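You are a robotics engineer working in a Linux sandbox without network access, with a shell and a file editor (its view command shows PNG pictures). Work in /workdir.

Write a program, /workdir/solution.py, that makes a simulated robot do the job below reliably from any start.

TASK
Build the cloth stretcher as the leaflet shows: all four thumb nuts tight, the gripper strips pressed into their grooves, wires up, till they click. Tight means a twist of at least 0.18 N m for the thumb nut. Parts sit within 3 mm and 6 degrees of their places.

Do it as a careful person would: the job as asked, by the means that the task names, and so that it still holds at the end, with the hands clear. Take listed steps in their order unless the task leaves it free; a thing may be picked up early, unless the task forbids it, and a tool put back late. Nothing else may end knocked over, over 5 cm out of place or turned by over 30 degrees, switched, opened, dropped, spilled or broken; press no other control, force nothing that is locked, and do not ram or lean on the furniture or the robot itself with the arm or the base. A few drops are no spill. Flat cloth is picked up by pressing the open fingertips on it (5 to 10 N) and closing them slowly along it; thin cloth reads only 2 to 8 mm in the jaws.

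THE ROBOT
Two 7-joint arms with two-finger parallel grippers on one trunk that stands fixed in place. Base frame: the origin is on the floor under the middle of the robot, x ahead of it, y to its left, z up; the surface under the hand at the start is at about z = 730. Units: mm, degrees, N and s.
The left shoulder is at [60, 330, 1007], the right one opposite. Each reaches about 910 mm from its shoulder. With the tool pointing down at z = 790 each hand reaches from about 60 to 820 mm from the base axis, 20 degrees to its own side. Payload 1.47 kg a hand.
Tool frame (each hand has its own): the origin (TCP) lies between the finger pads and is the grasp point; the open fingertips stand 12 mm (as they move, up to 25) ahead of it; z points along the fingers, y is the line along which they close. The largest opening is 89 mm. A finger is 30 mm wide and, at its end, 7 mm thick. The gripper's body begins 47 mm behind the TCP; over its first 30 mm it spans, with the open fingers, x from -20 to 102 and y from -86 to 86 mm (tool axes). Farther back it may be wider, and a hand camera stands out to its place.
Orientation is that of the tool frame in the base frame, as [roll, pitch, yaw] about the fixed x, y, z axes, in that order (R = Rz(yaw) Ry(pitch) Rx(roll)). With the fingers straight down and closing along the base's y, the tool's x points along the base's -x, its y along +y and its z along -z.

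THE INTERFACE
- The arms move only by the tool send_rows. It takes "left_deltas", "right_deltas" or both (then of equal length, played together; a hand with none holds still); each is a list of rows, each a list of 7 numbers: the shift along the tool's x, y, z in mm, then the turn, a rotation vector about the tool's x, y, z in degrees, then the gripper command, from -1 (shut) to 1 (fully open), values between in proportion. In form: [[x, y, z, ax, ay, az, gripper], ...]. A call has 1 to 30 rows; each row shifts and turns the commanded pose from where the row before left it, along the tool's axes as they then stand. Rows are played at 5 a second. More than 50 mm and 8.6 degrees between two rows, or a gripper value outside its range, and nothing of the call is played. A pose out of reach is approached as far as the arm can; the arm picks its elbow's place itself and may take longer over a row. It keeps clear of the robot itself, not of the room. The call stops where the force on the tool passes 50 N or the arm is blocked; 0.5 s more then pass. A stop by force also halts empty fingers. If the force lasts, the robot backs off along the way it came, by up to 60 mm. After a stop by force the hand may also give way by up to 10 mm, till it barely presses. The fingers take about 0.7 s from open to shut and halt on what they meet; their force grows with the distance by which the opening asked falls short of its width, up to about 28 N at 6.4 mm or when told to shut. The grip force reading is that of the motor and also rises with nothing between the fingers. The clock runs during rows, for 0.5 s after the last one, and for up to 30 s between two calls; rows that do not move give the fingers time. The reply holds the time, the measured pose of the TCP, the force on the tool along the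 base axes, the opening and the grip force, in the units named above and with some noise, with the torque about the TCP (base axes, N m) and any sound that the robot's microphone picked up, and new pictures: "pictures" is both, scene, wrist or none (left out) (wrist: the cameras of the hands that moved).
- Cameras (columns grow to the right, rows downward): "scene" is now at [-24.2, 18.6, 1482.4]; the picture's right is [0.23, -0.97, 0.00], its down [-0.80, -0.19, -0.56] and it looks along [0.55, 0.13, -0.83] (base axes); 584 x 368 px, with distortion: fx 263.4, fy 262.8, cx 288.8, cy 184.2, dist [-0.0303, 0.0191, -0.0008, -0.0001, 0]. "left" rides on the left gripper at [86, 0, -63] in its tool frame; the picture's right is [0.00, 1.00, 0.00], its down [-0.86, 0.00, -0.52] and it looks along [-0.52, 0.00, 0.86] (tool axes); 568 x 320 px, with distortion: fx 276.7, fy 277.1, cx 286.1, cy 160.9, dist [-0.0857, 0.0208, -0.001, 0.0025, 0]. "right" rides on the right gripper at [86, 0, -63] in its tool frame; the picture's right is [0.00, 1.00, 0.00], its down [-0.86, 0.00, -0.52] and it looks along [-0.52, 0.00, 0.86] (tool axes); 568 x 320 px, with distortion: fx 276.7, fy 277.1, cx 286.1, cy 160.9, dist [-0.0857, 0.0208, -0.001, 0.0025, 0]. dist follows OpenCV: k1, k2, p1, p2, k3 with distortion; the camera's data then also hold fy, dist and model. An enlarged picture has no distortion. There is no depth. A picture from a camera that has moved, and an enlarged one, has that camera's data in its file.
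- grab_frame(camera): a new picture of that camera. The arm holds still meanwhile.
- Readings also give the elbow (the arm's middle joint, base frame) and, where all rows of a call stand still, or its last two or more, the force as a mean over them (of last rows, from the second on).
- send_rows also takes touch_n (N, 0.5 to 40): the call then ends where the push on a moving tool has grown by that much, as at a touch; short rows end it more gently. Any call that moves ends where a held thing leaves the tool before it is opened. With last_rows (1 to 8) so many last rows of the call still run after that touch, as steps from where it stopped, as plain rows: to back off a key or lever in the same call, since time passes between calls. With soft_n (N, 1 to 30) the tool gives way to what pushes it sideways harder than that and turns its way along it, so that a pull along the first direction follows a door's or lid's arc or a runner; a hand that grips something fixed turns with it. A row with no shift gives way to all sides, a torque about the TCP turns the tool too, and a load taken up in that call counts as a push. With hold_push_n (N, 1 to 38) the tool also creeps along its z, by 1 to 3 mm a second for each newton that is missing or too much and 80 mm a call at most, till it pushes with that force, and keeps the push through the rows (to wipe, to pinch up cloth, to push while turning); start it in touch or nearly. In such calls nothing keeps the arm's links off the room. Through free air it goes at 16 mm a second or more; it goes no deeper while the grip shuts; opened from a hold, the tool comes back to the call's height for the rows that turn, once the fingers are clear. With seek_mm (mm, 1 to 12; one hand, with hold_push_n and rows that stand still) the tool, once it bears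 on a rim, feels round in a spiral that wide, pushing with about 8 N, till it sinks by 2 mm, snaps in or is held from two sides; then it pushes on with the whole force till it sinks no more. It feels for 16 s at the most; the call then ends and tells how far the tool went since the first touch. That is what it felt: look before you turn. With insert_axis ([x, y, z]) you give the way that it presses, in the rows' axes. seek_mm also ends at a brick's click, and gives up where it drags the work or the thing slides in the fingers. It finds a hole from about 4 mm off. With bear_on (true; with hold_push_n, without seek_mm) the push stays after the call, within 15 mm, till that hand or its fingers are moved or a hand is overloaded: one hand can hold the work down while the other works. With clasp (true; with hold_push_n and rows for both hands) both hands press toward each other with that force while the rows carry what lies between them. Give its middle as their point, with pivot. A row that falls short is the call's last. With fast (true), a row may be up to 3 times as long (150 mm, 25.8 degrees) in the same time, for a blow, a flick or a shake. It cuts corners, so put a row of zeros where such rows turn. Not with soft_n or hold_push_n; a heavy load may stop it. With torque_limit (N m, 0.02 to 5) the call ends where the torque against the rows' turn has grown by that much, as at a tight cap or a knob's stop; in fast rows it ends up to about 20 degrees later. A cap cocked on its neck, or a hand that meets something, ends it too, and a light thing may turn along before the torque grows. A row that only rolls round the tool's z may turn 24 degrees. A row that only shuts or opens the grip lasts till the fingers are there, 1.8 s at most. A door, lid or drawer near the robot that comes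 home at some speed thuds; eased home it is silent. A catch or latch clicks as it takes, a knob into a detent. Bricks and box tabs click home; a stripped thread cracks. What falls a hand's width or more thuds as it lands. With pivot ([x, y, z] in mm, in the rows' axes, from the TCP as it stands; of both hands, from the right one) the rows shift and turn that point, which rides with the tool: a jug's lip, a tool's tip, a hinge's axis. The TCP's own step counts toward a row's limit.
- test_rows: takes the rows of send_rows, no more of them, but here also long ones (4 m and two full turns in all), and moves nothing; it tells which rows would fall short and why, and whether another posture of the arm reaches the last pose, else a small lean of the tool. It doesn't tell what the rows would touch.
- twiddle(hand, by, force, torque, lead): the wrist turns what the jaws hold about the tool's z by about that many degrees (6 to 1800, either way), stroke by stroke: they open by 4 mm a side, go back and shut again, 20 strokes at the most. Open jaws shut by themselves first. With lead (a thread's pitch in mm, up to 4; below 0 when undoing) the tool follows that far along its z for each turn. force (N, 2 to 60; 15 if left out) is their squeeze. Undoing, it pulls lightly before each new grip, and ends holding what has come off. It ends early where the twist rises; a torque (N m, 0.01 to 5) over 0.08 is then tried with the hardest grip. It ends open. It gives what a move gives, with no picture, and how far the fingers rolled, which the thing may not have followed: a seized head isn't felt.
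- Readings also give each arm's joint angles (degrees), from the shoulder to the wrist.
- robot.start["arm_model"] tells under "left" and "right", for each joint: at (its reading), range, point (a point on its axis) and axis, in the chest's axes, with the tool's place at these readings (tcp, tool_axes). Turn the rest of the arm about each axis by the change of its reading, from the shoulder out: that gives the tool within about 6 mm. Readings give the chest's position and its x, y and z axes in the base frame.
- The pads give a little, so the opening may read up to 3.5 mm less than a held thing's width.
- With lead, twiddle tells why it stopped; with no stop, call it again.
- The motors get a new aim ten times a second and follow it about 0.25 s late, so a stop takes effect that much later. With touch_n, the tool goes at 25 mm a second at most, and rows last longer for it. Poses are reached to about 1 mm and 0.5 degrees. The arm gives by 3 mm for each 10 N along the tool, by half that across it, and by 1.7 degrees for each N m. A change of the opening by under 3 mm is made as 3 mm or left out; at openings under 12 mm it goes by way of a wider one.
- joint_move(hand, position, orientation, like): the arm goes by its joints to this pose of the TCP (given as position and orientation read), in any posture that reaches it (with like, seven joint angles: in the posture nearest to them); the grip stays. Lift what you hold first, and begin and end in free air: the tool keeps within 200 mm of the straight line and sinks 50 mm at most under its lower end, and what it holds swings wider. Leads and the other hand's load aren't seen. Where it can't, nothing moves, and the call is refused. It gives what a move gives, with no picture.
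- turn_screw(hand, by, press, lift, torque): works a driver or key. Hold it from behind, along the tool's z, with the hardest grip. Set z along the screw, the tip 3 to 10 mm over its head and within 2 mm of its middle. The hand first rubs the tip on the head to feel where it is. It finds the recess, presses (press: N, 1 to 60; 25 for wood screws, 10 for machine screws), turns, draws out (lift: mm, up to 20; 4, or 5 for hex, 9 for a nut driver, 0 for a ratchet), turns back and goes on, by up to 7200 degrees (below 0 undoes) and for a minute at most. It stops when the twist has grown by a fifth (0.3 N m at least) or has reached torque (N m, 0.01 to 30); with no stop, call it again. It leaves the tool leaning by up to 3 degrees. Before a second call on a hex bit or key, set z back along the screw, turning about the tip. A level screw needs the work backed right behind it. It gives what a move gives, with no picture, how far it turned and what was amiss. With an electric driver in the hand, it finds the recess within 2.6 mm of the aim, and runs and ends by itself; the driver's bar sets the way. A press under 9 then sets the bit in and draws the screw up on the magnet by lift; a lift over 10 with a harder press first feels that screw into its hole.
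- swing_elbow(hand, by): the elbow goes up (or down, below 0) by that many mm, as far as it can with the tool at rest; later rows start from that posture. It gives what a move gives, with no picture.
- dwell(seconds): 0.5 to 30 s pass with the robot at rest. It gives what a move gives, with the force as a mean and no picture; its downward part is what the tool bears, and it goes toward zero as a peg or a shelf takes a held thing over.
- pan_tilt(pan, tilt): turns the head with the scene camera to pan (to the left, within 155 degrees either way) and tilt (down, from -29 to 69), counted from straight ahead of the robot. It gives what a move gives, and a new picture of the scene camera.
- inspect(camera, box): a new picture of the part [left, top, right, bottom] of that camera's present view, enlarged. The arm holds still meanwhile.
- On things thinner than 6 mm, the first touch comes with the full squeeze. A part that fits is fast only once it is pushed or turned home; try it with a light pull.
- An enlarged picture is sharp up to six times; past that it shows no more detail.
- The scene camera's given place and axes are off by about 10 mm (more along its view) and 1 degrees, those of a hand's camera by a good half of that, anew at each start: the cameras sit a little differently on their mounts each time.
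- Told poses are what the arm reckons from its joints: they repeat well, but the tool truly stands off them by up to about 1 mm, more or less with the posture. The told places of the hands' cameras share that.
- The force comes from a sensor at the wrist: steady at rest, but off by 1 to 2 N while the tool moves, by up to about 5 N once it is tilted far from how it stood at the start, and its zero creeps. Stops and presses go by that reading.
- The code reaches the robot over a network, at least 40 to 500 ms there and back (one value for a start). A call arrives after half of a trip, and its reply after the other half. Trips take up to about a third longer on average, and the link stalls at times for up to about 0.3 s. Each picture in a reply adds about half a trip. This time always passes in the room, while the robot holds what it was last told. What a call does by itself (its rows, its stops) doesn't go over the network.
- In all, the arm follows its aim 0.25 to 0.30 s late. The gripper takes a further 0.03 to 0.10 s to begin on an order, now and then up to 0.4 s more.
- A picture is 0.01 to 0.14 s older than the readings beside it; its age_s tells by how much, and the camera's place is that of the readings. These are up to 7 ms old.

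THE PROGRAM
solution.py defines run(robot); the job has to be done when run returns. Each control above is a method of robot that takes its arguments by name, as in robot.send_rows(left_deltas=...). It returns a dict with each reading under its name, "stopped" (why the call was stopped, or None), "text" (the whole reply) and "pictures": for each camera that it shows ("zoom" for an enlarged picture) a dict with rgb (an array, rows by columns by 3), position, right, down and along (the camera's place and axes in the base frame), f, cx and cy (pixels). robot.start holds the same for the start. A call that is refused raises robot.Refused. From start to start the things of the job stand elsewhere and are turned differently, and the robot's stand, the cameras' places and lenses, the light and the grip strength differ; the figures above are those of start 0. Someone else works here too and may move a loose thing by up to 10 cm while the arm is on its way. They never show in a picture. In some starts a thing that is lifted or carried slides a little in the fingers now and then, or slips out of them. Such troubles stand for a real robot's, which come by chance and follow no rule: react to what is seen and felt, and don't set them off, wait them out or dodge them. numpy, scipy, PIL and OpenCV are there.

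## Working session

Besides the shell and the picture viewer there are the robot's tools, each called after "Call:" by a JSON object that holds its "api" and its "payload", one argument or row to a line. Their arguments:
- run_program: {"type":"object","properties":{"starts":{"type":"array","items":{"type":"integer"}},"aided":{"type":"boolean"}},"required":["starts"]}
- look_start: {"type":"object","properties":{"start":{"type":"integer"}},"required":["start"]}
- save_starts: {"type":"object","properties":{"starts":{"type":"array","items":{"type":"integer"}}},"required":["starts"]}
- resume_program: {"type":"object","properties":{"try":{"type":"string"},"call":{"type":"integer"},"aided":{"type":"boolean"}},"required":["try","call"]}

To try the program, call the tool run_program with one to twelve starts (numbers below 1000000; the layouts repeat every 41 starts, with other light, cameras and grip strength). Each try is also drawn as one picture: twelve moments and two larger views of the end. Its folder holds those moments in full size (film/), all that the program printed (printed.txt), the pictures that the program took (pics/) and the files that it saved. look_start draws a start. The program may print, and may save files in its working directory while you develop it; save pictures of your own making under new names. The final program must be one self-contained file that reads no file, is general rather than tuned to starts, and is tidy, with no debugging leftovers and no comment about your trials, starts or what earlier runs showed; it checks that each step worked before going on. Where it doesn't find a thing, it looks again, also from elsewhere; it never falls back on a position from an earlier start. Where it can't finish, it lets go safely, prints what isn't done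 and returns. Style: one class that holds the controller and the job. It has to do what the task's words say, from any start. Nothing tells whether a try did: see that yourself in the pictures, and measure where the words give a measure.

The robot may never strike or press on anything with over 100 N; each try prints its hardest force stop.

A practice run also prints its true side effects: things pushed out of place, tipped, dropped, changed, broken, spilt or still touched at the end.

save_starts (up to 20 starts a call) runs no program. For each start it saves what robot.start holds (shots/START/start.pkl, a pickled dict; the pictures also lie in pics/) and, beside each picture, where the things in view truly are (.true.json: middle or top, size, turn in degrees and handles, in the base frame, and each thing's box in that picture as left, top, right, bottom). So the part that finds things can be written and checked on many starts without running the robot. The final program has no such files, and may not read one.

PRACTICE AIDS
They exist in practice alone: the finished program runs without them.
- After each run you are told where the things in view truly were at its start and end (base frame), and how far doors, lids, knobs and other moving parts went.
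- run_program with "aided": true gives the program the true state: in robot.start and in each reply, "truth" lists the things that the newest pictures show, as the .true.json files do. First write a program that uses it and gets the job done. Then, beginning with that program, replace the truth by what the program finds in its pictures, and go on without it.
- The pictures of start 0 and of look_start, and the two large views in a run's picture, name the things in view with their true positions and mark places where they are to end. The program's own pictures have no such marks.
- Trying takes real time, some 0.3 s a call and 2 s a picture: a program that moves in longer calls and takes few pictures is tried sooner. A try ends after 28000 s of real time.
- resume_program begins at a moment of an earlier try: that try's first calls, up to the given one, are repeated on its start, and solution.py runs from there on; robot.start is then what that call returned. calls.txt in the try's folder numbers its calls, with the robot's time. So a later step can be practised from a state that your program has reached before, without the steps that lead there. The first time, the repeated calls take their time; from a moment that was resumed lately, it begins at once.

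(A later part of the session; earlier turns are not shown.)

```bash
cd /workdir && cat src/30_find.py
```

```text
    # ------------------------------------------------------------ finding things

    def colours(self, view):
        """How much each pixel looks like each colour of the kit, from 0 to 1."""
        if 'colours' not in view.cache:
            smooth = cv2.GaussianBlur(view.picture['rgb'].astype(np.float32), (0, 0), .9)
            log, glare = np.log(smooth + 3), ramp(smooth[..., 0], 205, 250)
            if view.camera not in self.white:
                neutral = log[(np.ptp(log, axis=2) < .3) & (log[..., 1] >= np.percentile(log[..., 1], 60))]
                self.white[view.camera] = np.median(neutral - neutral[:, 1:2], axis=0)
            red, light, blue = cv2.split(log - self.white[view.camera] * (1 - glare[..., None]))
            red, warm = red - light, red - blue
            mat = warm < -.4
            light = light - (np.median(light[mat]) + .72 if mat.mean() > .05 else np.percentile(light, 80))
            reddish = ramp(red - .52 * warm, -.012, .012)
            view.cache['colours'] = {
                'pale': ramp(warm + .16 * glare, .2, .28) * ramp(red - .33 * warm + .05 * glare, -.085, -.045) * (1 - reddish),
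                'brown': ramp(red, .07, .15) * reddish * ramp(light, .45, .15),
                'black': ramp(light, -.1, -.7) * ramp(warm, -.3, -.2) * ramp(warm, .3, .2),
                'grey': ramp(warm, -.2, -.05) * ramp(warm, .4, .3) * (.2 + ramp(warm, -.05, .25) + 1.3 * ramp(light, .1, -.9)),
                'blue': ramp(warm, -.2, -.35), 'wood': ramp(warm, .1, .4), 'vivid': ramp(red, .6, .8)}
        return view.cache['colours']

    def overhead(self, views, colour, cells, height, masked=()):
        """A map of one colour at a height above the table, each cell from the view that has it most centrally."""
        points = np.dstack([cells, np.full(cells.shape[:2], self.table + height)])
        result, nearest = np.zeros(cells.shape[:2], np.float32), np.full(cells.shape[:2], 1.)
        for view in views:
            camera = self.camera_of(view)
            pixels = project(view.picture, apply(inverse(camera), points))
            off_centre = abs(2 * pixels / view.picture['rgb'].shape[1::-1] - 1).max(2)
            hands = [(view.tools[hand], gripper_boxes(view.widths[hand]) + [[-5], [5]]) for hand in HANDS]
            free = 1 - silhouette(view.picture, camera, placed(*hands, *masked))
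            result = np.where(off_centre < nearest, sample(self.colours(view)[colour] * free, pixels), result)
            nearest = np.minimum(nearest, off_centre)
        return result

    def sightings(self, views, kind, middle, span, count, masked=()):
        """Likely poses of a kind of part within span (x, y) of middle, by colour and size, the best first."""
        shape = SHAPES[kind]
        pitch = 4 if kind == 'base' else 2
        x, y = (np.arange(c - s, c + s, pitch) for c, s in zip(middle, span))
        cells = np.dstack(np.meshgrid(x, y))
        low, high = (self.overhead(views, shape.colour, cells, 5 + share * shape.size[2], masked) for share in (.25, .9))
        image, scales = (np.minimum(low, high) * 2 + low + high) / 4, (.95, 1, 1.05, 1.1) if kind == 'base' else (1,)
        match, headings = max((bar_matches(image, *scale * shape.size[:2] - (4, 3), pitch) for scale in scales), key=lambda maps: maps[0].max())
        found = []
        while len(found) < count and match.max() > .2:
            cell = np.unravel_index(match.argmax(), match.shape)
            pose = shift(*cells[cell], self.table + 6) @ turn(z=headings[cell])
            found.append(Spot(pose, match[cell]))
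            offset = abs((cells - cells[cell]) @ pose[:2, :2])
            match[(offset < (.6 * shape.size[0], 9 if kind == 'cheek' else .6 * shape.size[1] + 4)).all(2)] = 0
        return found

    def clues(self, view, kind):
        """Four maps of a view: a kind's colour, patches of it that no known part explains, and unexplained edges with their angle doubled."""
        shape, picture, camera = SHAPES[kind], view.picture, self.camera_of(view)
        covers = [(view.tools[hand], gripper_boxes(view.widths[hand]) + [[-4], [4]]) for hand in HANDS]
        covers += [(part.pose, part.shape.bulk + [[-2], [2]]) for part in self.loose()]
        alike = [(self.pose_of(part), part.shape.bulk + [[-1], [1]]) for part in self.built() if part.shape.colour in LOOK_ALIKES[shape.colour]]
        free, unexplained = (1 - silhouette(picture, camera, placed(*solids)) for solids in (covers, covers + alike))
        colour, scale = self.colours(view)[shape.colour].clip(0, 1) * free, picture['f'] / max(norm((camera - self.base.pose)[:3, 3]), 200)
        small, large = (cv2.morphologyEx(colour * unexplained, cv2.MORPH_OPEN, np.ones((int(size * scale) | 1,) * 2))
                        for size in (7, 1.6 * shape.size[1:].max()))
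        log = np.log(cv2.GaussianBlur(picture['rgb'].astype(np.float32), (0, 0), .8) + 35)
        dx, dy = (1000 * cv2.Sobel(log, -1, *order) for order in ((1, 0), (0, 1)))
        grain = max(np.median(np.hypot(dx, dy).max(2)), 35)
        edges = cv2.Canny(np.int16(dx), np.int16(dy), 2 * grain, 3.5 * grain, L2gradient=True) // 255 * free
        for part in [self.mat, *self.built()]:
            points, tangents, _ = self.visible(view, part, self.built())
            dashes = project(picture, apply(inverse(camera), points[:, None] + tangents[:, None] * [[-5], [5]]))
            cv2.polylines(edges, list(np.int32(dashes.round())), False, 0, 3)
        doubled = unit(np.dstack([(dy * dy - dx * dx).sum(2), -2 * (dx * dy).sum(2)])) * edges[..., None]
        return Record(view=view, camera=camera, scale=scale, maps=np.dstack([colour, small - large, doubled]).astype(np.float32))

    @staticmethod
    def support(clues, shape, states, blur):
        """How well the clues, blurred by some mm, show a part in each state (middle, roll, pitch, yaw), and show it end where it should."""
        lines = ((0, 0),) if blur > 6 or shape.colour == 'black' else ((0, 0), (1, 1), (1, -1), (-1, 1), (-1, -1))
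        marks = np.float32([[(x, y, z) for x in (-1.35, -.92, -.6, -.3, 0, .3, .6, .92, 1.35)] for y, z in lines] * shape.size / 2)
        points = np.einsum('nij,lkj->nlki', np.float32(Rotation.from_euler('xyz', states[:, 3:], degrees=True).as_matrix()), marks)
        points, stands = points + np.float32(states[:, None, None, :3]), {}
        for clue in clues:
            pixels = project(clue.view.picture, apply(inverse(clue.camera), points))
            seen = sample(cv2.GaussianBlur(clue.maps, (0, 0), blur * clue.scale), pixels.reshape(1000, -1, 2)).reshape(*pixels.shape[:3], 4)
            colour, patch, cosine, sine = np.moveaxis(seen, -1, 0) * within(clue.view.picture, pixels)
            x, y = np.moveaxis(unit(pixels[:, :, -1:] - pixels[:, :, :1]), -1, 0)
            edge = 2.5 * blur * clue.scale * (cosine * (x * x - y * y) + sine * 2 * x * y)
            edge = ramp(edge[:, 0], 0, 1.5) if len(lines) == 1 else 1.5 * ramp(edge[:, 1:], 0, 1).mean(1)
            vote = np.minimum(1.5 * colour[:, 0], 1) * edge * (shape.colour != 'black') + .7 * patch[:, 0]
            stands[id(clue.view.station)] = np.maximum(stands.get(id(clue.view.station), 0), vote)
        votes = sum(stands.values()) / len(stands)
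        return votes[:, 1:-1].mean(1) - .25 * votes[:, [0, -1]].sum(1)

    def triangulate(self, views, kind, middle, span, count):
        """Likely poses of a kind of part at any height and slope, from views from several stands."""
        def distinct(count, room):
            left, found = match.copy(), []
            for _ in range(count):
                found.append(left.argmax())
                offset = (states - states[found[-1]])[:, :3] @ (turn(z=states[found[-1], 5]))[:3, :3]
                same = (abs(offset) < (room * shape.size[0] / 60 + 8, room, room)).all(1)
                left[same & ((abs(wrap(states[:, 5] - states[found[-1], 5], 180)) < room / 2) | (kind == 'nut'))] = -1
            return found

        if len({id(view.station) for view in views}) < 2:
            return []
        shape, chance, clues = SHAPES[kind], np.random.default_rng(0), [self.clues(view, kind) for view in views]
        states = chance.uniform(np.r_[np.subtract(middle, span), self.table + 6, -90, -40, -90],
                                np.r_[np.add(middle, span), self.table + 135, 90, 40, 90], (150000, 6))
        match = self.support(clues, shape, states, 9) * self.on_table(states[:, :3])
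        for blur, spread, seeds in ((7, 1, 150), (4, .6, 60), (2.5, .3, 30), (1.5, .15, 12)):
            states = np.repeat(states[distinct(seeds, 12)], 12000 // seeds, 0)
            ways = np.c_[np.cos(np.radians(states[:, 5])), np.sin(np.radians(states[:, 5])), np.zeros((len(states), 4))]
            states += spread * (chance.normal(0, (7, 7, 7, 50, 5, 5), states.shape) + ways * chance.normal(0, shape.size[0] / 8, (len(states), 1)))
            match = self.support(clues, shape, states, blur) * self.on_table(states[:, :3])
        return [Spot(frame(Rotation.from_euler('xyz', states[k, 3:] * (kind != 'nut'), degrees=True).as_matrix(), states[k, :3]), match[k], True)
                for k in distinct(count, 20) if match[k] > .12]

    def leaflet(self):
        return [(fixture.pose, fixture.boxes) for fixture in self.fixtures if fixture.boxes is LEAFLET]

    def on_table(self, points):
        """Which points are over the table and not in the leaflet."""
        return np.all([inside(apply(inverse(self.mat.pose), points), TABLE_TOP),
                       *[~inside(apply(inverse(pose), points), spans + [[8, 0, 0], [0, 0, 0]]) for pose, spans in self.leaflet()]], axis=0)

    def ground(self, point):
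        """The height of the base, the mat or the table under a point."""
        return self.table + max((height for thing, height in ((self.mat, 8), (self.base, 26))
                                 if (abs(apply(inverse(thing.pose), point)[:2]) < thing.shape.size[:2] / 2).all()), default=0)

    def rested(self, kind, spot, roll):
        """A part at a spot, rolled about its length; on the ground unless the spot is aloft."""
        part = self.new_part(kind, spot.pose @ turn(x=roll) @ shift(*-SHAPES[kind].middle))
        if not spot.aloft:
            part.pose[2, 3] += self.ground(spot.pose[:3, 3]) - lowest(part.pose, part.shape.bulk)
        return part

    def tint(self, views, part):
        """How far the part's place in the views has the part's colour."""
        values, others = [], self.bystanders([part])[1:]
        for view in views:
            camera, points = self.camera_of(view), apply(self.pose_of(part, view.tools), part.shape.filling)
            colour = sample(self.colours(view)[part.shape.colour], project(view.picture, apply(inverse(camera), points[None])))[0]
            values += list(colour[self.in_sight(view, camera, points, [(self.pose_of(other, view.tools), other.shape.solid) for other in others])])
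        return float(np.clip(values, 0, 1).mean()) if values else 0.

    def showing(self, views, point, room):
        """The views that may show something within room of the point."""
        local = [apply(inverse(self.camera_of(view)), point) for view in views]
        return [view for view, p in zip(views, local)
                if within(view.picture, project(view.picture, p), -room * view.picture['f'] / max(p[2], 1))]

    def candidates(self, views, kind, spots, rolls, flat=False):
        """Parts fitted at each spot in each roll, with scores from 0 to 1."""
        found = []
        for spot, roll in itertools.product(spots, rolls):
            part = self.rested(kind, spot, roll)
            near = self.showing(views, spot.pose[:3, 3], part.shape.size[0] / 2)
            sigma = (12, 4, 4, 12, 3, 3) if spot.aloft else (11 if kind == 'strip' else 6, 4, 2.5, 5, 2, 2)
            sigma = (4, 4, 3, 14, 14, 1) if kind == 'nut' else sigma
            part.likeness = self.search(near, part, spot.pose[:3, :3], (4, .6, .5, .1, .1, 1) if flat else sigma)
            part.fit = self.fit(near, [part], [(part, (1, 1, .7, .1, .1, 1) if flat else (3, 3, 2, 6, 6, 3))],
                                (1.2, 1) if flat else (2.5, 1.8, 1.2, 1))[0]
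            part.tint, part.match = self.tint(near, part), spot.match
            part.score = min(part.fit.share * (1.25 if kind == 'nut' else 1), 1) * ramp(part.tint, .2, .65) * ramp(part.fit.count, 10, 30)
            found.append(part)
        return found

    def find_leaflet(self, view):
        """Finds the leaflet behind the mat by the pattern of its drawings, as something to keep clear of."""
        wood = cv2.GaussianBlur(self.colours(view)['wood'], (0, 0), 2.5)
        x, y = np.meshgrid(np.arange(120, 380, 3.), np.arange(-200, 200, 3.))
        feet = apply(self.mat.pose, np.c_[x.ravel(), y.ravel(), 0 * x.ravel()])
        options = []
        for angle in range(-30, 31, 2):
            axes = (self.mat.pose @ turn(z=angle))[:3, :3]
            drawn, blank = (sample(wood, project(view.picture, apply(inverse(self.camera_of(view)), feet[:, None] + spots @ axes.T)))
                            for spots in (DRAWN, BLANK))
            match = drawn.mean(1) - blank.mean(1)
            options.append((match.max(), angle, frame(axes, feet[match.argmax()])))
        match, _, pose = max(options)
        return Record(pose=pose, boxes=LEAFLET) if match > .15 else None

    def lock_on(self, views, error):
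        """Finds the base in views from one stand and sets an error frame of theirs so that it shows in its known place."""
        base, known, stand = self.base, self.base.pose, views[0].stand
        spots = self.sightings(views, 'base', known[:2, 3], (230, 230), 1)
        if not spots:
            raise Trouble('the base is not in sight')
        start = shift(*(spots[0].pose - known)[:2, 3]) @ known
        sight, options = start[:3, 3] - self.camera_of(views[0])[:3, 3], []
        for depth in (-.025, 0, .025):
            base.pose = shift(*depth * sight) @ start
            self.search(views, base, swing(UP, sight)[:3, :3], (3, 3, 6, .7, .7, 1))
            result = self.fit(views, [base], [(base, (5, 5, 8, 1, 1, 1))], (3, 2, 1.3, 1))[0]
            options.append((result.evidence, depth, base.pose))
        base.pose = known
        error.pose = inverse(stand) @ known @ inverse(max(options)[2]) @ stand @ error.pose
        return max(options)[0]

    def scene_views(self):
        """The table in enlarged pictures from the head."""
        middle, station = self.base.pose[:3, 3], Record(pose=np.eye(4), kind='error')
        return [view for x, y in itertools.product((-110, 200), (-520, -200, 120, 440))
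                if (view := self.zoom_on('scene', middle + [(x + a, y + b, 0) for a in (-160, 160) for b in (-165, 165)], station=station))]

    def find_parts(self, views, kinds, middle, span, remembered=()):
        """Adds the loose parts that the views show, as many of each kind as are missing. Remembered ones go before doubtful ones."""
< truncated lines 212-271 >
....unseen(), *region, remembered)
        self.fixtures += self.find_clutter(views)
        for _ in range(2):
            doubtful = [part for part in self.loose() if not part.examined and self.doubt(part) > 0]
            self.verify(doubtful)
            self.find_parts(views, self.unseen() if doubtful else (), *region)
        self.verify([part for part in self.loose() if not part.examined and self.doubt(part) > 0])
        self.sweep()

    def speckle(self, views, part, roll):
        """How speckled one long face of a strip looks, or None if no view shows that face."""
        pose = part.pose @ shift(*part.shape.middle) @ turn(x=roll)
        face = np.dstack(np.meshgrid(np.arange(-62, 62, .3), np.arange(-4.5, 4.5, .3), 8 if roll % 180 else 6.5))
        values = []
        for view in views:
            camera = self.camera_of(view)
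            if unit(camera[:3, 3] - pose[:3, 3]) @ pose[:3, 2] > .35:
                pixels = project(view.picture, apply(inverse(camera) @ pose, face))
                light = np.log(sample(view.picture['rgb'][..., 1].astype(np.float32), pixels) + 10)
                shown = within(view.picture, pixels).all(0)
                if shown.sum() > 100:
                    speckle = (cv2.blur(light, (3, 3)) - cv2.blur(light, (11, 3)))[:, shown]
                    values.append(float(np.median([piece.std(1) for piece in np.array_split(speckle, 8, axis=1)])))
        return max(values, default=None)

    def level(self, part):
        """Lays a nearly level part flat if it cannot be leaning on the mat's edge; tells whether it did."""
        middle, axis = apply(part.pose, part.shape.middle), abs(part.pose[2, :3]).argmax()
        up = part.pose[:3, axis] * np.sign(part.pose[2, axis])
        clear = gap(placed((part.pose, part.shape.bulk)), placed((self.mat.pose, self.mat.shape.solid))) > 1
        if angle_between(up, UP) > 14 or not (clear or self.ground(middle) > self.table) or (part.kind == 'nut' and axis != 2):
            return False
        pose = shift(*middle) @ swing(up, UP) @ shift(*-middle) @ part.pose
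        drop = lowest(pose, part.shape.bulk) - self.ground(middle)
        if abs(drop) < 5:
            part.pose = shift(z=-drop) @ pose
        return abs(drop) < 5

    def identify(self, views, kind, spot):
        """The part at a spot, in the rest pose that fits the views best."""
        if kind == 'nut':
            spot = spot._replace(pose=frame(self.mat.pose[:3, :3], spot.pose[:3, 3]))
            poses = [(0, 0), (0, 180), *itertools.product(range(0, 360, 90), (28, 55)), *itertools.product(range(0, 360, 30), [90])]
        else:
            poses = [(0, roll) for roll in ((0, 30, -30, 90) if kind == 'strip' else (0, 30, -30, 90, -90, 180))]
        part = self.best_try(views, kind, [(spot._replace(pose=spot.pose @ turn(z=yaw)), roll) for yaw, roll in poses])
        for _ in range(3 * spot.aloft):
            middle = part.pose @ shift(*part.shape.middle)
            further = self.best_try(views, kind, [(spot._replace(pose=middle), roll) for roll in (0, 180, 25, -25, 90, -90)])
            if further.rank <= part.rank:
                break
            part = further
        return part

    def best_try(self, views, kind, guesses):
        return max((self.try_pose(views, kind, *guess) for guess in guesses), key=lambda part: part.rank)

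    def pin_down(self, views, rough):
        """The part at or about a rough pose, on the ground or on other things."""
        def level_spot(part):
            return shift(*apply(part.pose, part.shape.middle)) @ turn(z=heading(part.pose[:3, 0]))

        kind, spot = rough.kind, level_spot(rough)
        part = self.identify(views, kind, Spot(spot))
        if part.fit.share < (.72 if kind == 'nut' else .8) or part.tint < .6:
            if kind == 'nut':
                further = [(Spot(shift(x, y) @ spot), roll) for x in (-12, 0, 12) for y in (-12, 0, 12) for roll in (0, 180)]
            else:
                further = [(Spot(spot @ shift(x, y) @ turn(z=yaw)), 0)
                           for x in (-55, -28, 0, 28, 55) for y in (-9, 0, 9) for yaw in (-13, -6, 0, 6, 13)]
            lead = self.best_try(views, kind, further)
            spots = [Spot(level_spot(lead)), Spot(rough.pose @ shift(*rough.shape.middle), aloft=True)]
            for finder in self.sightings, self.triangulate:
                spots += finder(views, kind, spot[:2, 3], [rough.shape.size[0] / 2 + 50] * 2, 2)
            flat = self.best_try(views, kind, [(Spot(level_spot(lead) @ shift(0, y)), roll, True) for y in np.arange(-6, 7, 1.5) for roll in (0, 90)])
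            part = max(part, lead, flat, *[self.identify(views, kind, spot) for spot in spots], key=lambda part: part.rank)
            part = max(part, self.identify(views, kind, Spot(part.pose @ shift(*part.shape.middle), aloft=True)), key=lambda part: part.rank)
        part.fit = self.fit(views, [part], [(part, (2, 2, 2, 4, 4, 2)), *self.stations(views)], (1.5, 1, .7, .7))[0]
        leaning, extent = part.pose, corners(part)
        if self.level(part):
            flat = self.fit(views, [part], [(part, (2, 2, .7, .05, .05, 2)), *self.stations(views)], (1.5, 1, .7, .7))[0]
            if flat.share < part.fit.share - .12 and abs(corners(part) - extent).max() > 3:
                part.pose = leaning
        return part

    def try_pose(self, views, kind, spot, roll, flat=False):
        """A part fitted from this spot and roll, with its rank among such tries. A strip's wires tell its upper side."""
        part = self.candidates(views, kind, [spot], [roll], flat)[0]
        ground = [(shift(z=self.table), boxes((-2000, 2000, -2000, 2000, -100, 0))), (self.mat.pose, self.mat.shape.solid)]
        ground += [(self.pose_of(other), other.shape.solid) for other in self.built()]
        body = placed((part.pose, part.shape.solid if kind == 'nut' else part.shape.bulk))
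        sunk, afloat = -gap(body, placed(*ground)), gap(body, self.obstacles())
        plausible = (1 - .5 * ramp(sunk, 2.5, 12)) * (1 - .25 * ramp(afloat, 4, 10)) * ramp(part.fit.count, -50, 110)
        part.rank, part.score = (part.fit.share + part.likeness / 2) * ramp(part.tint, .2, .5) * plausible, part.score * plausible
        if kind == 'strip':
            upper, left, lower, right = (self.speckle(views, part, face) for face in (0, 90, 180, 270))
            if (lower or 0) > WIRY or (upper is not None and upper < WIRY):
                part.pose = part.pose @ shift(z=part.shape.size[2]) @ turn(x=180)
            part.rank -= .3 * (max(left or 0, right or 0) > WIRY) + .1 * (part.pose[2, 2] < -.5)
        return part

    def calibrate(self):
        """Finds the base, then corrects the mounts of all three cameras on it."""
        for pan in (0, 35, -35):
            self.call('pan_tilt', pan=pan, tilt=52)
            wide = self.snap('scene')
            spots = self.sightings([wide], 'base', (550, 0), (450, 750), 1)
            if spots and spots[0].match > .5:
                break
        else:
            raise Trouble('the base is not in sight')
        if pan:
            self.call('pan_tilt', pan=heading(spots[0].pose[:3, 3]), tilt=52)
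            self.snap('scene')
        base = self.base = self.new_part('base', shift(z=2) @ spots[0].pose)
        base.sure, self.parts = True, [base]
        close, options = [self.zoom_on('scene', corners(base), 30)], []
        for yaw in wrap(heading(base.pose[:3, 0]) + np.array([0, 90]), 180):
            base.pose = shift(*base.pose[:3, 3]) @ turn(z=yaw)
            options.append((self.lock_on(close, Record(pose=np.eye(4))), yaw))
        base.pose = shift(*base.pose[:3, 3]) @ turn(z=max(options)[1])
        views = []
        for hand in HANDS:
            self.colours(self.snap(hand))
            for twist, tilt in ((-130, 31), (-45, 0), (45, 31), (130, 0)):
                middle = base.pose[:3, 3]
                toward = (turn(z=heading(middle - self.shoulder[hand]) + twist * SIDE[hand]) @ turn(y=tilt))[:3, 2]
                self.travel(hand, self.viewpoint(hand, middle, 380, self.about(toward), twist * SIDE[hand]).pose)
                views.append(self.zoom_on(hand, corners(base), 40))
                self.lock_on(views[-1:], views[-1].station)
            self.park(hand)
        free = [(base, (30, 30, 3, .2, .2, 5)), *[(self.mount[hand], (6, 6, 9, .6, .6, .6)) for hand in HANDS]]
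        if self.fit(views, [base], free + self.stations(views, but_last=False), (2, 1.5, 1, .7, .7))[0].share < .75:
            raise Trouble('the cameras do not agree on the base')
        base.pose = shift(*base.pose[:3, 3]) @ turn(z=heading(base.pose[:3, 0]))
        self.table = base.pose[2, 3] - 8
        views, error = self.scene_views(), (self.mount['scene'], (10, 10, 15, 1, 1, 1))
        self.lock_on(views, self.mount['scene'])
        self.fit(views, [base], [error], (2, 1.3))
        self.find_mat(views)
        self.fit(views, [base, self.mat], [error, (self.mat, (5, 5, .2, .02, .02, 1))], (3, 2.5, 2, 1.5, 1))
        self.take_stock(self.snap('scene'), views)

    def find_mat(self, views):
        cells = np.dstack(np.meshgrid(np.arange(-300, 300, 3.), np.arange(-600, 600, 3.))) + self.base.pose[:2, 3]
        blue = cv2.morphologyEx(np.uint8(self.overhead(views, 'blue', cells, 8) > .5), cv2.MORPH_OPEN, np.ones((5, 5)))
        if blue.sum() < 3000:
            raise Trouble('the mat is not in sight')
        middle, size, angle = cv2.minAreaRect(np.float32(cells[blue > 0]))
        self.mat = self.new_part('mat', shift(*middle, self.table) @ turn(z=wrap(angle + 90 * (size[0] > size[1]), 180)))
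        self.search(views, self.mat, np.eye(3), (4, 4, .1, .01, .01, .4))

    def survey(self):
        """Looks over the whole table anew, with the arms out of the way."""
        for hand in HANDS:
            self.park(hand)
        views = self.scene_views()
        self.locate_base(views, [(self.base, (3, 3, .3, .02, .02, 1))])
        self.take_stock(self.snap('scene'), views)

    def built(self):
        return [part for part in self.parts if part is self.base or part.carrier == 'base']

    def locate_base(self, views, frames, without=None):
        """Fits the base with all that is on it; if it has been moved, looks for it further afield."""
        base, before, options = self.base, self.base.pose, []
        for sigma in (0, 4, 8):
            base.pose = before
            for spot in self.sightings(views, 'base', before[:2, 3], (260, 260), 1) if sigma == 8 else ():
                yaw = wrap(heading(spot.pose[:3, 0]) - heading(before[:3, 0]), 90)
                base.pose = shift(*(spot.pose - before)[:2, 3]) @ before @ turn(z=yaw)
            if sigma:
                self.search(views, base, np.eye(3), (sigma, sigma, .3, .02, .02, sigma / 3))
            results = self.fit(views, [part for part in self.built() if part is not without], frames, (4, 2.5, 1.5, 1))
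            overall = sum(result.share * result.count for result in results) / max(1, sum(result.count for result in results))
            options.append((max(overall, results[0].share - .1), sigma, base.pose))
            if options[-1][0] > .7:
                return
        share, _, base.pose = max(options)
        if share < .5:
            base.pose = before
            raise Trouble('the base does not show where it was')

    def unseen(self):
        """The kinds of which not all parts are accounted for."""
        return [kind for kind in SEARCH_ORDER if sum(part.kind == kind for part in self.parts) < len(PLACES[kind])]

    def sweep(self):
        """Looks for missing parts with the hand cameras, from above and aslant: about the stretcher first, then all over the table."""
        last = self.releases[-1][1] if self.releases else self.base.pose[:3, 3]
        middles = sorted((apply(self.mat.pose, (x, y, 0)) for y in (-600, -320, -30, 300, 520) for x in (-110, 170)), key=lambda point: norm(point - last))
        for stage, middle in enumerate([self.base.pose[:3, 3] + 40 * UP] + middles):
            views = []
            for toward in ((0, 0, 1), (0, .7, 1), (-.7, 0, 1), (0, -.7, 1)) if self.unseen() else ():
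                stand = self.best_viewpoint(middle, 400, self.about(np.array(toward)), across=self.mat.pose[:3, 1])
                if stand.cost < np.inf:
                    self.park(OTHER[stand.hand])
                    self.travel(stand.hand, stand.pose, optional=True)
                    views += [self.snap(stand.hand)] if views else self.tiles(stand.hand)
            if views:
                if stage == 0:
                    self.locate_base(views, [(self.base, (2, 2, .5, .1, .1, .5)), *self.stations(views)])
                known = len(self.parts)
                self.find_parts(views, self.unseen(), middle[:2], (230, 260))
                self.verify(self.parts[known:])

    def verify(self, parts):
        for part in parts:
            with contextlib.suppress(Trouble):
                self.examine(part)

    def loose(self, kind=None):
        return [part for part in self.parts if part is not self.base and not part.carrier and kind in (None, part.kind)]

    def examine(self, rough, again=True):
        """Looks closely at a loose part from above and aslant, again if it turns up elsewhere; returns it as it truly lies."""
        kind, middle, along = rough.kind, apply(rough.pose, rough.shape.middle), rough.pose[:3, 0]
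        distance, across = (200, None) if kind == 'nut' else (280, along)
        marks, solids = apply(rough.pose, rough.shape.filling[:30]), self.obstacles([rough])
        aims = [(aim, 6 * hidden(marks, middle + distance * aim, solids).mean()) for aim in apply(turn(z=heading(along)), SIGHT_LINES)]
        above = self.best_viewpoint(middle, distance, [(aim, cost + angle_between(aim, UP) / 12) for aim, cost in aims], across=across)
        parallax = [norm(aim - above.aim if kind == 'nut' else np.cross(aim - above.aim, along)) for aim, _ in aims]
        aims = [(aim, cost + 4 * ramp(step, .65, 0)) for (aim, cost), step in zip(aims, parallax)]
        hand, views = above.hand, []
        self.park(OTHER[hand])
        self.grip[hand] = 1.
        for stand in above, self.viewpoint(hand, middle, distance, aims, across=across):
            self.travel(hand, stand.pose)
            views.append(self.zoom_on(hand, corners(rough), 20 if (again and rough.score > .8) or kind == 'nut' else 60))
        self.parts = [part for part in self.parts if part is not rough]
        part = self.pin_down(views, rough)
        if part.fit.share + part.rank / 2 < 1.38 - .08 * min(self.vain_searches, 3) or not self.on_table(apply(part.pose, [part.shape.middle])):
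            self.mirages.append((kind, middle))
            raise Trouble(f'no {kind} lies where one was seen')
        part.sure = part.examined = True
        self.parts.append(part)
        return self.examine(part, False) if again and norm(apply(part.pose, part.shape.middle) - middle) > 15 else part
```

```bash
cd /workdir && cat src/40_pick.py
```

```text
    # ------------------------------------------------------------ planning grasps

    @staticmethod
    def grasps(kind, pose):
        """Ways to take a part from its upper side, each with the tool's pose in the part's frame, the cheapest first."""
        shape, hold = SHAPES[kind], HOLDS[kind]
        middle = pose @ shift(*shape.middle)
        if kind == 'nut':
            flat = abs(pose[2, 2]) > .99
            yaws = range(0, 360, 15) if flat else heading(pose[:3, 2]) + np.array([0, 180])
            sides, width = [shift(*middle[:3, 3]) @ turn(z=yaw) for yaw in yaws], shape.size[1]
            heights, half = hold.heights, 7 * abs(pose[2, 2]) + 13 * norm(pose[:2, 2]) * (.6 if abs(pose[2, 2]) > .3 else 1)
        else:
            roll = max((0, 90, 180, 270), key=lambda roll: (middle @ turn(x=roll))[2, 2])
            sides = [middle @ turn(x=roll) @ turn(z=yaw) for yaw in (0, 180)]
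            width, half = shape.size[[2, 1] if roll % 180 else [1, 2]] / (1, 2)
            heights = (3, 6, 9) if roll % 180 else hold.heights
        options = []
        ends = () if kind == 'nut' else (-.42 * shape.size[0], .42 * shape.size[0])
        shallow = (2 * half - 7,) if kind != 'nut' and 2 * half > max(heights) + 10 else ()
        steepest = 60 if kind == 'nut' else 48
        for spot, (rank, height), lean in itertools.product(hold.spots + ends, enumerate(heights + shallow), range(-steepest, steepest + 1, 12)):
            tip = min(height, max(2 * half - 6, 3)) - half + 16 * abs(np.sin(np.radians(lean)))
            ahead = 11 * np.clip(lean / 24, -1, 1) * (kind == 'nut')
            local = shift(spot - ahead, 0, tip) @ turn(y=lean) @ FINGERS_DOWN @ shift(z=-fingertip(width))
            for side in sides:
                tool = inverse(pose) @ side @ local
                if side is sides[0] and gap(placed((tool, gripper_boxes(width + 8)[-5:])), placed((np.eye(4), shape.bulk))) < 3:
                    break
                options.append(Record(tool=tool, width=width, firm=spot not in ends and height not in shallow,
                                      cost=(spot / 45) ** 2 + .4 * rank + 2 * (height in shallow) + abs(lean) / 24 + (lean / 30) ** 2))
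        return sorted(options, key=lambda grasp: grasp.cost)

    def effort(self, hand, pose, width, obstacles, rise=0., twist_limit=150):
        """What it costs to work at this pose with the jaws this wide; infinite if out of reach or in the way of things."""
        strain = max(self.strain(hand, shift(z=up) @ pose, twist_limit) for up in {0, rise})
        if strain == np.inf:
            return strain
        spans = gripper_boxes(width)
        spans[:, 0, 2] -= 40
        other = gap(placed((pose, spans)), self.parked[OTHER[hand]], 50)
        tips, body = gap(placed((pose, spans[:2])), obstacles, 5), gap(placed((pose, spans[2:])), obstacles, 15)
        return strain + (15 - body) / 10 + (50 - other) / 30 if tips > .9 and body > 3 and other > 0 else np.inf

    def pick_effort(self, hand, pose, grasp, obstacles):
        """The cost of taking a part that lies in this pose, and the opening to come with."""
        for room, extra in ((14, 0), (7, .7)):
            cost = self.effort(hand, pose @ grasp.tool, grasp.width + room, obstacles)
            if cost < np.inf:
                return cost + extra, grasp.width + room
        return np.inf, None

    def open_places(self, kind):
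        taken = [part.place for part in self.parts if part.kind == kind and part.carrier == 'base']
        return [place for place in PLACES[kind] if all(apart(place, other)[0] > 1 for other in taken)]

    def best_place(self, hand, kind, grasp, obstacles):
        """The easiest of the open places for a part in this grasp: its cost and the part's pose on the base."""
        options = [(np.inf, None)]
        if grasp.firm and -grasp.tool[2, 2] > (.98 if kind == 'nut' else .6) and abs(grasp.tool[2, 1]) < .1:
            for place in self.open_places(kind):
                yaws = [-self.polar(hand, self.base.pose @ place @ grasp.tool)[5]] if kind == 'nut' else (0, 180)
                for yaw in yaws:
                    tool = self.base.pose @ place @ shift(z=1.5) @ turn(z=yaw) @ grasp.tool
                    cost = self.effort(hand, tool, grasp.width + 8, obstacles, HOLDS[kind].depth + 12)
                    options.append((cost, place @ turn(z=yaw)))
        return min(options, key=lambda option: option[0])

    def direct_plan(self, part, pose):
        """The best hand and grasp to take a part from this pose straight to a place, or None."""
        obstacles, best = self.obstacles([part]), None
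        for grasp, hand in itertools.product(self.grasps(part.kind, pose), HANDS):
            if best and grasp.cost >= best.cost:
                break
            if self.strain(hand, pose @ grasp.tool) < np.inf:
                cost = grasp.cost + self.best_place(hand, part.kind, grasp, obstacles)[0]
                if cost < (best.cost if best else np.inf):
                    effort, opening = self.pick_effort(hand, pose, grasp, obstacles)
                    if cost + effort < (best.cost if best else np.inf):
                        best = Plan(hand, grasp, opening, cost + effort)
        return best

    def pick_plans(self, part, pose, extra=()):
        """All ways to take a part up from this pose, roughly the best first."""
        obstacles = self.obstacles([part], extra)
        for grasp, hand in itertools.product(self.grasps(part.kind, pose), HANDS):
            effort, opening = self.pick_effort(hand, pose, grasp, obstacles)
            if effort < np.inf:
                yield Plan(hand, grasp, opening, grasp.cost + effort)

    def loose_plans(self, part):
        """Ways to take a bar with the jaws level and askew to it, so that it falls into line as they close."""
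        obstacles, body = self.obstacles([part]), placed((part.pose, part.shape.bulk))
        roll = wrap(np.degrees(np.arctan2(part.pose[2, 1], part.pose[2, 2])), 90)
        level = part.pose @ shift(*part.shape.middle) @ turn(x=-roll) @ shift(*-part.shape.middle)
        for grasp, skew, hand in itertools.product(self.grasps(part.kind, level), (0, 15, -15, 30, -30), HANDS):
            pivot = apply(level @ grasp.tool, (0, 0, fingertip(grasp.width)))
            pose = shift(*pivot) @ turn(z=skew) @ shift(*-pivot) @ level
            tool = pose @ grasp.tool
            if self.strain(hand, tool) < np.inf and gap(placed((shift(z=9) @ pose, part.shape.bulk)), obstacles, 1) > 0:
                openings = (width for width in np.arange(grasp.width + 10, OPEN, 6)
                            if gap(placed((tool @ shift(z=9), gripper_boxes(width)[:2])), body, 5) > 3)
                opening = next(openings, None)
                if opening and (effort := self.effort(hand, tool, opening, obstacles)) < np.inf:
                    yield Plan(hand, grasp, opening, grasp.cost + effort + abs(skew) / 20, inverse(part.pose) @ pose)

    def free_spots(self, part):
        """Level poses on the mat with room around the part, those between the hands first."""
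        obstacles, spots = self.obstacles([part], self.building_site(part.kind)), []
        room = part.shape.bulk + [[-16], [16]]
        room[:, :, 2] = 1.5, 60
        here = inverse(self.mat.pose) @ self.pose_of(part)
        nearby = [shift(*here[:2, 3]) @ turn(z=heading(here[:3, 0])) @ shift(0, y) for y in (14, -14, 11, -11, 20, -20)]
        depth, yaws = (100, (0,)) if part.kind == 'nut' else (150, (0, 45, 90, 135))
        grid = [shift(x, y) @ turn(z=yaw) for x in range(-depth, depth + 1, 25) for y in range(-425, 426, 25) for yaw in yaws]
        grid.sort(key=lambda spot: max(norm((apply(self.mat.pose, spot[:3, 3]) - self.shoulder[hand])[:2]) for hand in HANDS))
        for spot in (nearby if part.kind == 'brace' else []) + grid:
            pose = self.mat.pose @ shift(z=8) @ spot
            overhang = abs(apply(spot, [(s * .3 * part.shape.size[0], 0, 0) for s in (-1, 1)]))[:, :2] - (160, 435)
            if overhang.max() <= 0 and gap(placed((pose, room)), obstacles, 1) > 0:
                spots.append(pose)
        return spots

    @staticmethod
    def rests(kind, grasp):
        """Costs and poses over a spot in which a part in this grasp can be let go. A tilted nut falls flat by itself."""
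        axis = unit(grasp.tool[:3, 1] * (1, 1, 0)) if kind == 'nut' else np.array([1., 0, 0])
        hand = gripper_boxes(grasp.width + 10)
        for angle in (0, 30, -30, 90, -90, 180) if kind == 'nut' else (0, 90, -90, 180):
            rest = turn(*angle * axis) @ shift(*-SHAPES[kind].middle)
            tool, underside = rest @ grasp.tool, lowest(rest, SHAPES[kind].bulk)
            drop = max(0, underside - lowest(tool, hand[:2]) + 1.5)
            if tool[2, 2] < -.45 and abs(tool[2, 1]) < .5 and drop < 6 and lowest(tool, hand[2:]) > underside - drop + 3:
                yield (angle / 20) ** 2 + drop / 2 + 6 * (1 + tool[2, 2]), shift(z=drop - underside) @ rest

    def way_down(self, part, plans, good=lambda pose: True):
        """One of the plans and a pose on a free spot to lay the part down in: upright and such that good(pose), or handy to turn further."""
        def turning_grasps(rest):
            return [grasp for grasp in self.grasps(part.kind, rest) if part.kind != 'nut'
                    or any(turned[2, 2] > rest[2, 2] + .5 for _, turned in self.rests(part.kind, grasp))][:12]

        options = sorted(((plan.cost + cost, plan, rest) for plan in plans for cost, rest in self.rests(part.kind, plan.grasp)),
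                         key=lambda option: option[0])
        options = [option for option in options if option[0] < options[0][0] + 6]
        options = [option for hand in HANDS for option in [option for option in options if option[1].hand == hand][:5]]
        options = [(plan, rest, turning_grasps(rest) if rest[2, 2] < .8 else None) for _, plan, rest in sorted(options, key=lambda option: option[0])]
        obstacles, spots = self.obstacles([part]), self.free_spots(part)
        good_spot = functools.cache(lambda k: good(spots[k]))
        for limit, k, (plan, rest, grasps) in itertools.product((1.5, 4), range(min(len(spots), 160)), options):
            poses = [spots[k] @ turn(z=yaw) @ rest for yaw in range(0, 360, 45 if part.kind == 'nut' else 180)]
            efforts = [self.effort(plan.hand, pose @ plan.grasp.tool, plan.grasp.width + 10, obstacles, 25) for pose in poses]
            for effort, pose in sorted(zip(efforts, poses), key=lambda option: option[0]):
                if effort < limit and (good_spot(k) if grasps is None else any(
                        self.pick_effort(hand, pose, grasp, obstacles)[0] < limit for grasp in grasps for hand in HANDS)):
                    return plan, pose
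        return None, None

    # ------------------------------------------------------------ taking up and putting down

    def take(self, part, plan):
        """Takes a part up: the grip, a short lift and a look at how it sits."""
        hand = plan.hand
        self.park(OTHER[hand])
        part.origin = part.pose @ plan.askew
        self.seize(part, plan)
        self.lift(hand)
        self.feel(hand, self.snap(hand))

    def lift(self, hand):
        """Lifts the held part straight up; if something is over it, first back along the fingers or along its length."""
        def room(step):
            path = [step / 2 + 4 * UP] + [step + height * UP for height in (4, 20, 40, 60, 80)]
            return min(-1, *[self.clearance(hand, shift(*point) @ start, obstacles) for point in path])

        start, obstacles, along = self.aim[hand], self.obstacles(), self.pose_of(self.held[hand])[:3, 0]
        step = max(0 * UP, -55 * start[:3, 2], *[distance * along for distance in (25, -25, 50, -50)], key=room)
        if step.any():
            self.line(hand, shift(*step + 4 * UP) @ start, (5, 3), touch_n=15)
        self.back_off(hand, shift(z=30) @ self.aim[hand], (8, 3))

    def seize(self, part, plan):
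        """Grips a part after a last look and a guarded approach."""
        hand, grasp = plan.hand, plan.grasp
        self.grip[hand] = 2 * plan.opening / OPEN - 1
        self.travel(hand, self.pose_of(part) @ plan.askew @ grasp.tool @ shift(z=-55))
        view, before = self.snap(hand), part.pose
        result = self.fit([view], [part], [(part, (1.2, 1.2, .6, .5, .5, .7))], (3, 2, 1.2, .8))[0]
        self.note('seize', result, self.tint([view], part))
        if result.share < .3 or result.share + self.tint([view], part) < .85:
            part.pose = before
            raise Trouble(f'the {part.kind} is no longer where it was')
        goal = self.pose_of(part) @ plan.askew @ grasp.tool
        self.close_on(hand, goal, grasp.width, part.kind)
        part.pose = inverse(grasp.tool)
        part.pose[[0, 2], 3] -= (inverse(goal) @ self.tool(hand))[[0, 2], 3]
        part.carrier, part.grasp, self.held[hand] = hand, grasp, part

    def reach_in(self, hand, goal, kind):
        """Moves the open fingers in around something, ready to stop at a touch."""
        self.line(hand, goal @ shift(z=-24))
        if self.line(hand, goal, (5, 3), touch_n=7)['stopped'] and apart(self.tool(hand), goal)[0] > 2:
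            self.line(hand, goal @ shift(z=-55))
            self.give_up(hand, goal, f'the fingers met something beside the {kind}')

    def close_on(self, hand, goal, width, kind):
        opening = self.width(hand)
        self.reach_in(hand, goal, kind)
        self.set_jaws(hand, 0)
        if not -4.5 < self.width(hand) - width < 4:
            self.set_jaws(hand, max(opening, self.width(hand) + 8))
            self.line(hand, goal @ shift(z=-55))
            self.give_up(hand, goal, f'the fingers did not close well on the {kind}')

    def back_off(self, hand, pose, pace=(12, 4)):
        """A straight move to a pose, or as near to it as the arm reaches."""
        self.line(hand, self.from_polar(hand, self.within_reach(hand, self.polar(hand, pose))), pace)

    def feel(self, hand, view):
        """Checks how the held part sits between the pads, and follows it if it has slid."""
        part = self.held[hand]
        share = self.fit([view], [part], [(part, (.6, .3, .6, .3, .3, .3))], (2, 1.4, 1, .7))[0].share
        for sigma in (1.5, 5):
            if share < .65:
                before = part.pose
                self.search([view], part, np.eye(3), (sigma, .2, .7 * sigma, .2, sigma, .2))
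                better = self.fit([view], [part], [(part, (1, .3, 1, .3, 1, .3))], (1.5, 1, .7))[0].share
                share, part.pose = (better, part.pose) if better > share + .15 else (share, before)
        part.grasp = Record(tool=inverse(part.pose), width=part.grasp.width, firm=part.grasp.firm, cost=0.)

    def let_go(self, hand, carrier=None, room=10):
        """Opens the jaws a little and backs away along the fingers."""
        part, tool = self.held[hand], self.tool(hand)
        self.releases.append((part.kind, self.pose_of(part)[:3, 3]))
        part.pose = (inverse(self.base.pose) if carrier else np.eye(4)) @ tool @ part.pose
        part.carrier, self.held[hand] = carrier, None
        self.set_jaws(hand, part.grasp.width + room)
        self.back_off(hand, self.aim[hand] @ shift(z=-48))

    def put_down(self, hand, pose):
        """Sets the held part down in this pose."""
        part = self.held[hand]
        self.travel(hand, shift(z=20) @ pose @ inverse(part.pose))
        self.feel(hand, self.snap(hand))
        goal = pose @ inverse(part.pose)
        self.line(hand, shift(z=10) @ goal)
        self.line(hand, shift(z=-1.5) @ goal, (3, 3), touch_n=3)
        self.let_go(hand)
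        part.sure = False

    def set_aside(self, hand, good=lambda pose: True):
        """Lays the held part down on a free spot."""
        part = self.held[hand]
        plans = [Plan(hand, part.grasp)]
        poses = self.way_down(part, plans, good)[1], self.way_down(part, plans)[1], part.origin
        self.put_down(hand, next(pose for pose in poses if pose is not None))

    def move_aside(self, part, good):
        """Lays a part down anew, the right way up or nearer to that, and such that good(pose); tells whether there was a way."""
        if part.kind != 'nut' and part.pose[2, 2] < .5 and self.roll_over(part, good):
            return True
        plans = list(self.pick_plans(part, part.pose))
        if part.kind != 'nut' and all(plan.cost > 4 for plan in plans):
            plans += itertools.islice(self.loose_plans(part), 40)
        plan, pose = self.way_down(part, plans, good)
        if plan:
            self.take(part, plan)
            self.put_down(plan.hand, pose)
        return plan is not None or (not plans and self.drag(part))

    def fingertip_poses(self, point):
        """Poses that set the shut fingertips down on a point, each with a cost."""
        for yaw, lean in itertools.product(range(0, 360, 30), (0, 12, -12, 24, -24, 40, -40)):
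            pose = point @ turn(z=yaw) @ turn(y=lean) @ FINGERS_DOWN @ shift(-13 * np.sign(lean), 0, -fingertip(0))
            yield abs(lean) / 12 + abs(wrap(yaw, 180)) / 90, pose

    def drag(self, part):
        """Draws a part that cannot be gripped into the open, with the shut fingertips on its top; tells whether there was a way."""
        obstacles, middle = self.obstacles([part]), apply(part.pose, part.shape.middle)
        height = abs(part.pose[2, 2]) * part.shape.size[2] + norm(part.pose[2, int(part.kind != 'nut'):2]) * part.shape.size[1]
        top = shift(*middle + height / 2 * UP) @ turn(z=heading(part.pose[:3, 0]))
        now, options = gap(placed((part.pose, part.shape.bulk)), obstacles), []
        tall = part.kind != 'nut' and height > .8 * abs(part.pose[2, 1:3]) @ part.shape.size[:0:-1]
        for distance, angle in itertools.product((20, 40, 70), range(0, 360, 180 if tall else 45)):
            step = distance * (top @ turn(z=angle))[:3, 0]
            way = [placed((shift(*share * step + 2 * UP) @ part.pose, part.shape.bulk)) for share in (.25, .5, .75, 1)]
            if min(gap(body, obstacles) for body in way) > min(now, 0) - 1 and self.ground(middle + 2 * step) > self.table:
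                plans = itertools.islice(self.pick_plans(part, shift(*step) @ part.pose), 4)
                options.append((min((plan.cost for plan in plans), default=20) + distance / 40, len(options), step))
        for _, _, step in sorted(options):
            presses = [(cost + sum(self.effort(hand, shift(*share * step) @ pose, 0, obstacles) for share in (0, .5, 1)), hand, pose)
                       for cost, pose in self.fingertip_poses(top) for hand in HANDS]
            cost, hand, pose = min(presses, key=lambda press: press[0])
            if cost < np.inf:
                break
        else:
            return False
        self.park(OTHER[hand])
        self.grip[hand] = -1.
        self.travel(hand, pose @ shift(z=-50))
        self.line(hand, shift(z=6) @ pose)
        if self.line(hand, shift(z=-8) @ pose, (2, 2), touch_n=3)['stopped']:
            rows = self.still(hand, 4) + self.rows(hand, [self.aim[hand], shift(*step) @ self.aim[hand]], (4, 2))
            self.send(hand, rows, hold_push_n=5, insert_axis=(-pose[2, :3]).tolist())
        part.pose, part.sure = shift(*.7 * (self.tool(hand) - pose)[:2, 3]) @ part.pose, False
        self.back_off(hand, shift(z=6) @ self.aim[hand] @ shift(z=-45))
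        return True

    def handovers(self, part, plan):
        """Ways to pass a bar to the other hand a quarter turn nearer to upright: cost, the bar's pose and the other's grasp."""
        giver, taker, obstacles = plan.hand, OTHER[plan.hand], self.obstacles([part])
        faces = [turn(x=roll) for roll in (0, 90, -90, 180)]
        first = min(faces, key=lambda face: face[:3, 2] @ plan.grasp.tool[:3, 2])
        second = next(face for face in faces if abs(face[:3, 2] @ first[:3, 2]) < .5)
        fingers = placed((plan.grasp.tool, gripper_boxes(plan.grasp.width + 14)))
        grasps = [grasp for grasp in self.grasps(part.kind, inverse(second)) if grasp.firm
                  and gap(placed((grasp.tool, gripper_boxes(grasp.width + 14))), fingers) > 10][:4]
        sides = [np.array([0, s * SIDE[giver], 1]) / np.sqrt(2) for s in (1, -1)]
        normals = [first[:3, 2], second[:3, 2]]
        slant = frame(np.c_[(*sides, np.cross(*sides))] @ np.c_[(*normals, np.cross(*normals))].T, 0)
        for grasp, x, y, z, yaw in itertools.product(grasps, (400, 480), (-120, 0, 120), (80, 190), (-20, 0, 20)):
            pose = shift(x, y, self.table + z) @ turn(z=yaw) @ slant
            tools = (giver, pose @ plan.grasp.tool), (taker, pose @ grasp.tool)
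            cost = grasp.cost + z / 100 + sum(self.strain(hand, tool) + (self.polar(hand, tool)[5] / 120) ** 2 for hand, tool in tools)
            if cost < np.inf and gap(placed((pose, part.shape.bulk), *[(tool, gripper_boxes(50)) for _, tool in tools]), obstacles) > 25:
                yield cost, pose, grasp

    def roll_over(self, part, good):
        """Turns a bar that lies on its side or back by passing it from hand to hand; tells whether there was a way."""
        plans = sorted(self.pick_plans(part, part.pose), key=lambda plan: plan.cost)[:16]
        options = [(plan.cost + cost, plan, pose, grasp) for plan in plans for cost, pose, grasp in self.handovers(part, plan)]
        if not options:
            return False
        _, plan, pose, grasp = min(options, key=lambda option: option[0])
        giver, taker = plan.hand, OTHER[plan.hand]
        self.take(part, plan)
        self.travel(giver, pose @ inverse(part.pose))
        self.feel(giver, self.snap(giver))
        self.seize(part, Plan(taker, grasp, grasp.width + 14))
        self.held[giver] = None
        self.set_jaws(giver, plan.grasp.width + 14)
        self.back_off(giver, self.aim[giver] @ shift(z=-70))
        self.park(giver)
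        self.feel(taker, self.snap(taker))
        self.set_aside(taker, good)
        return True
```

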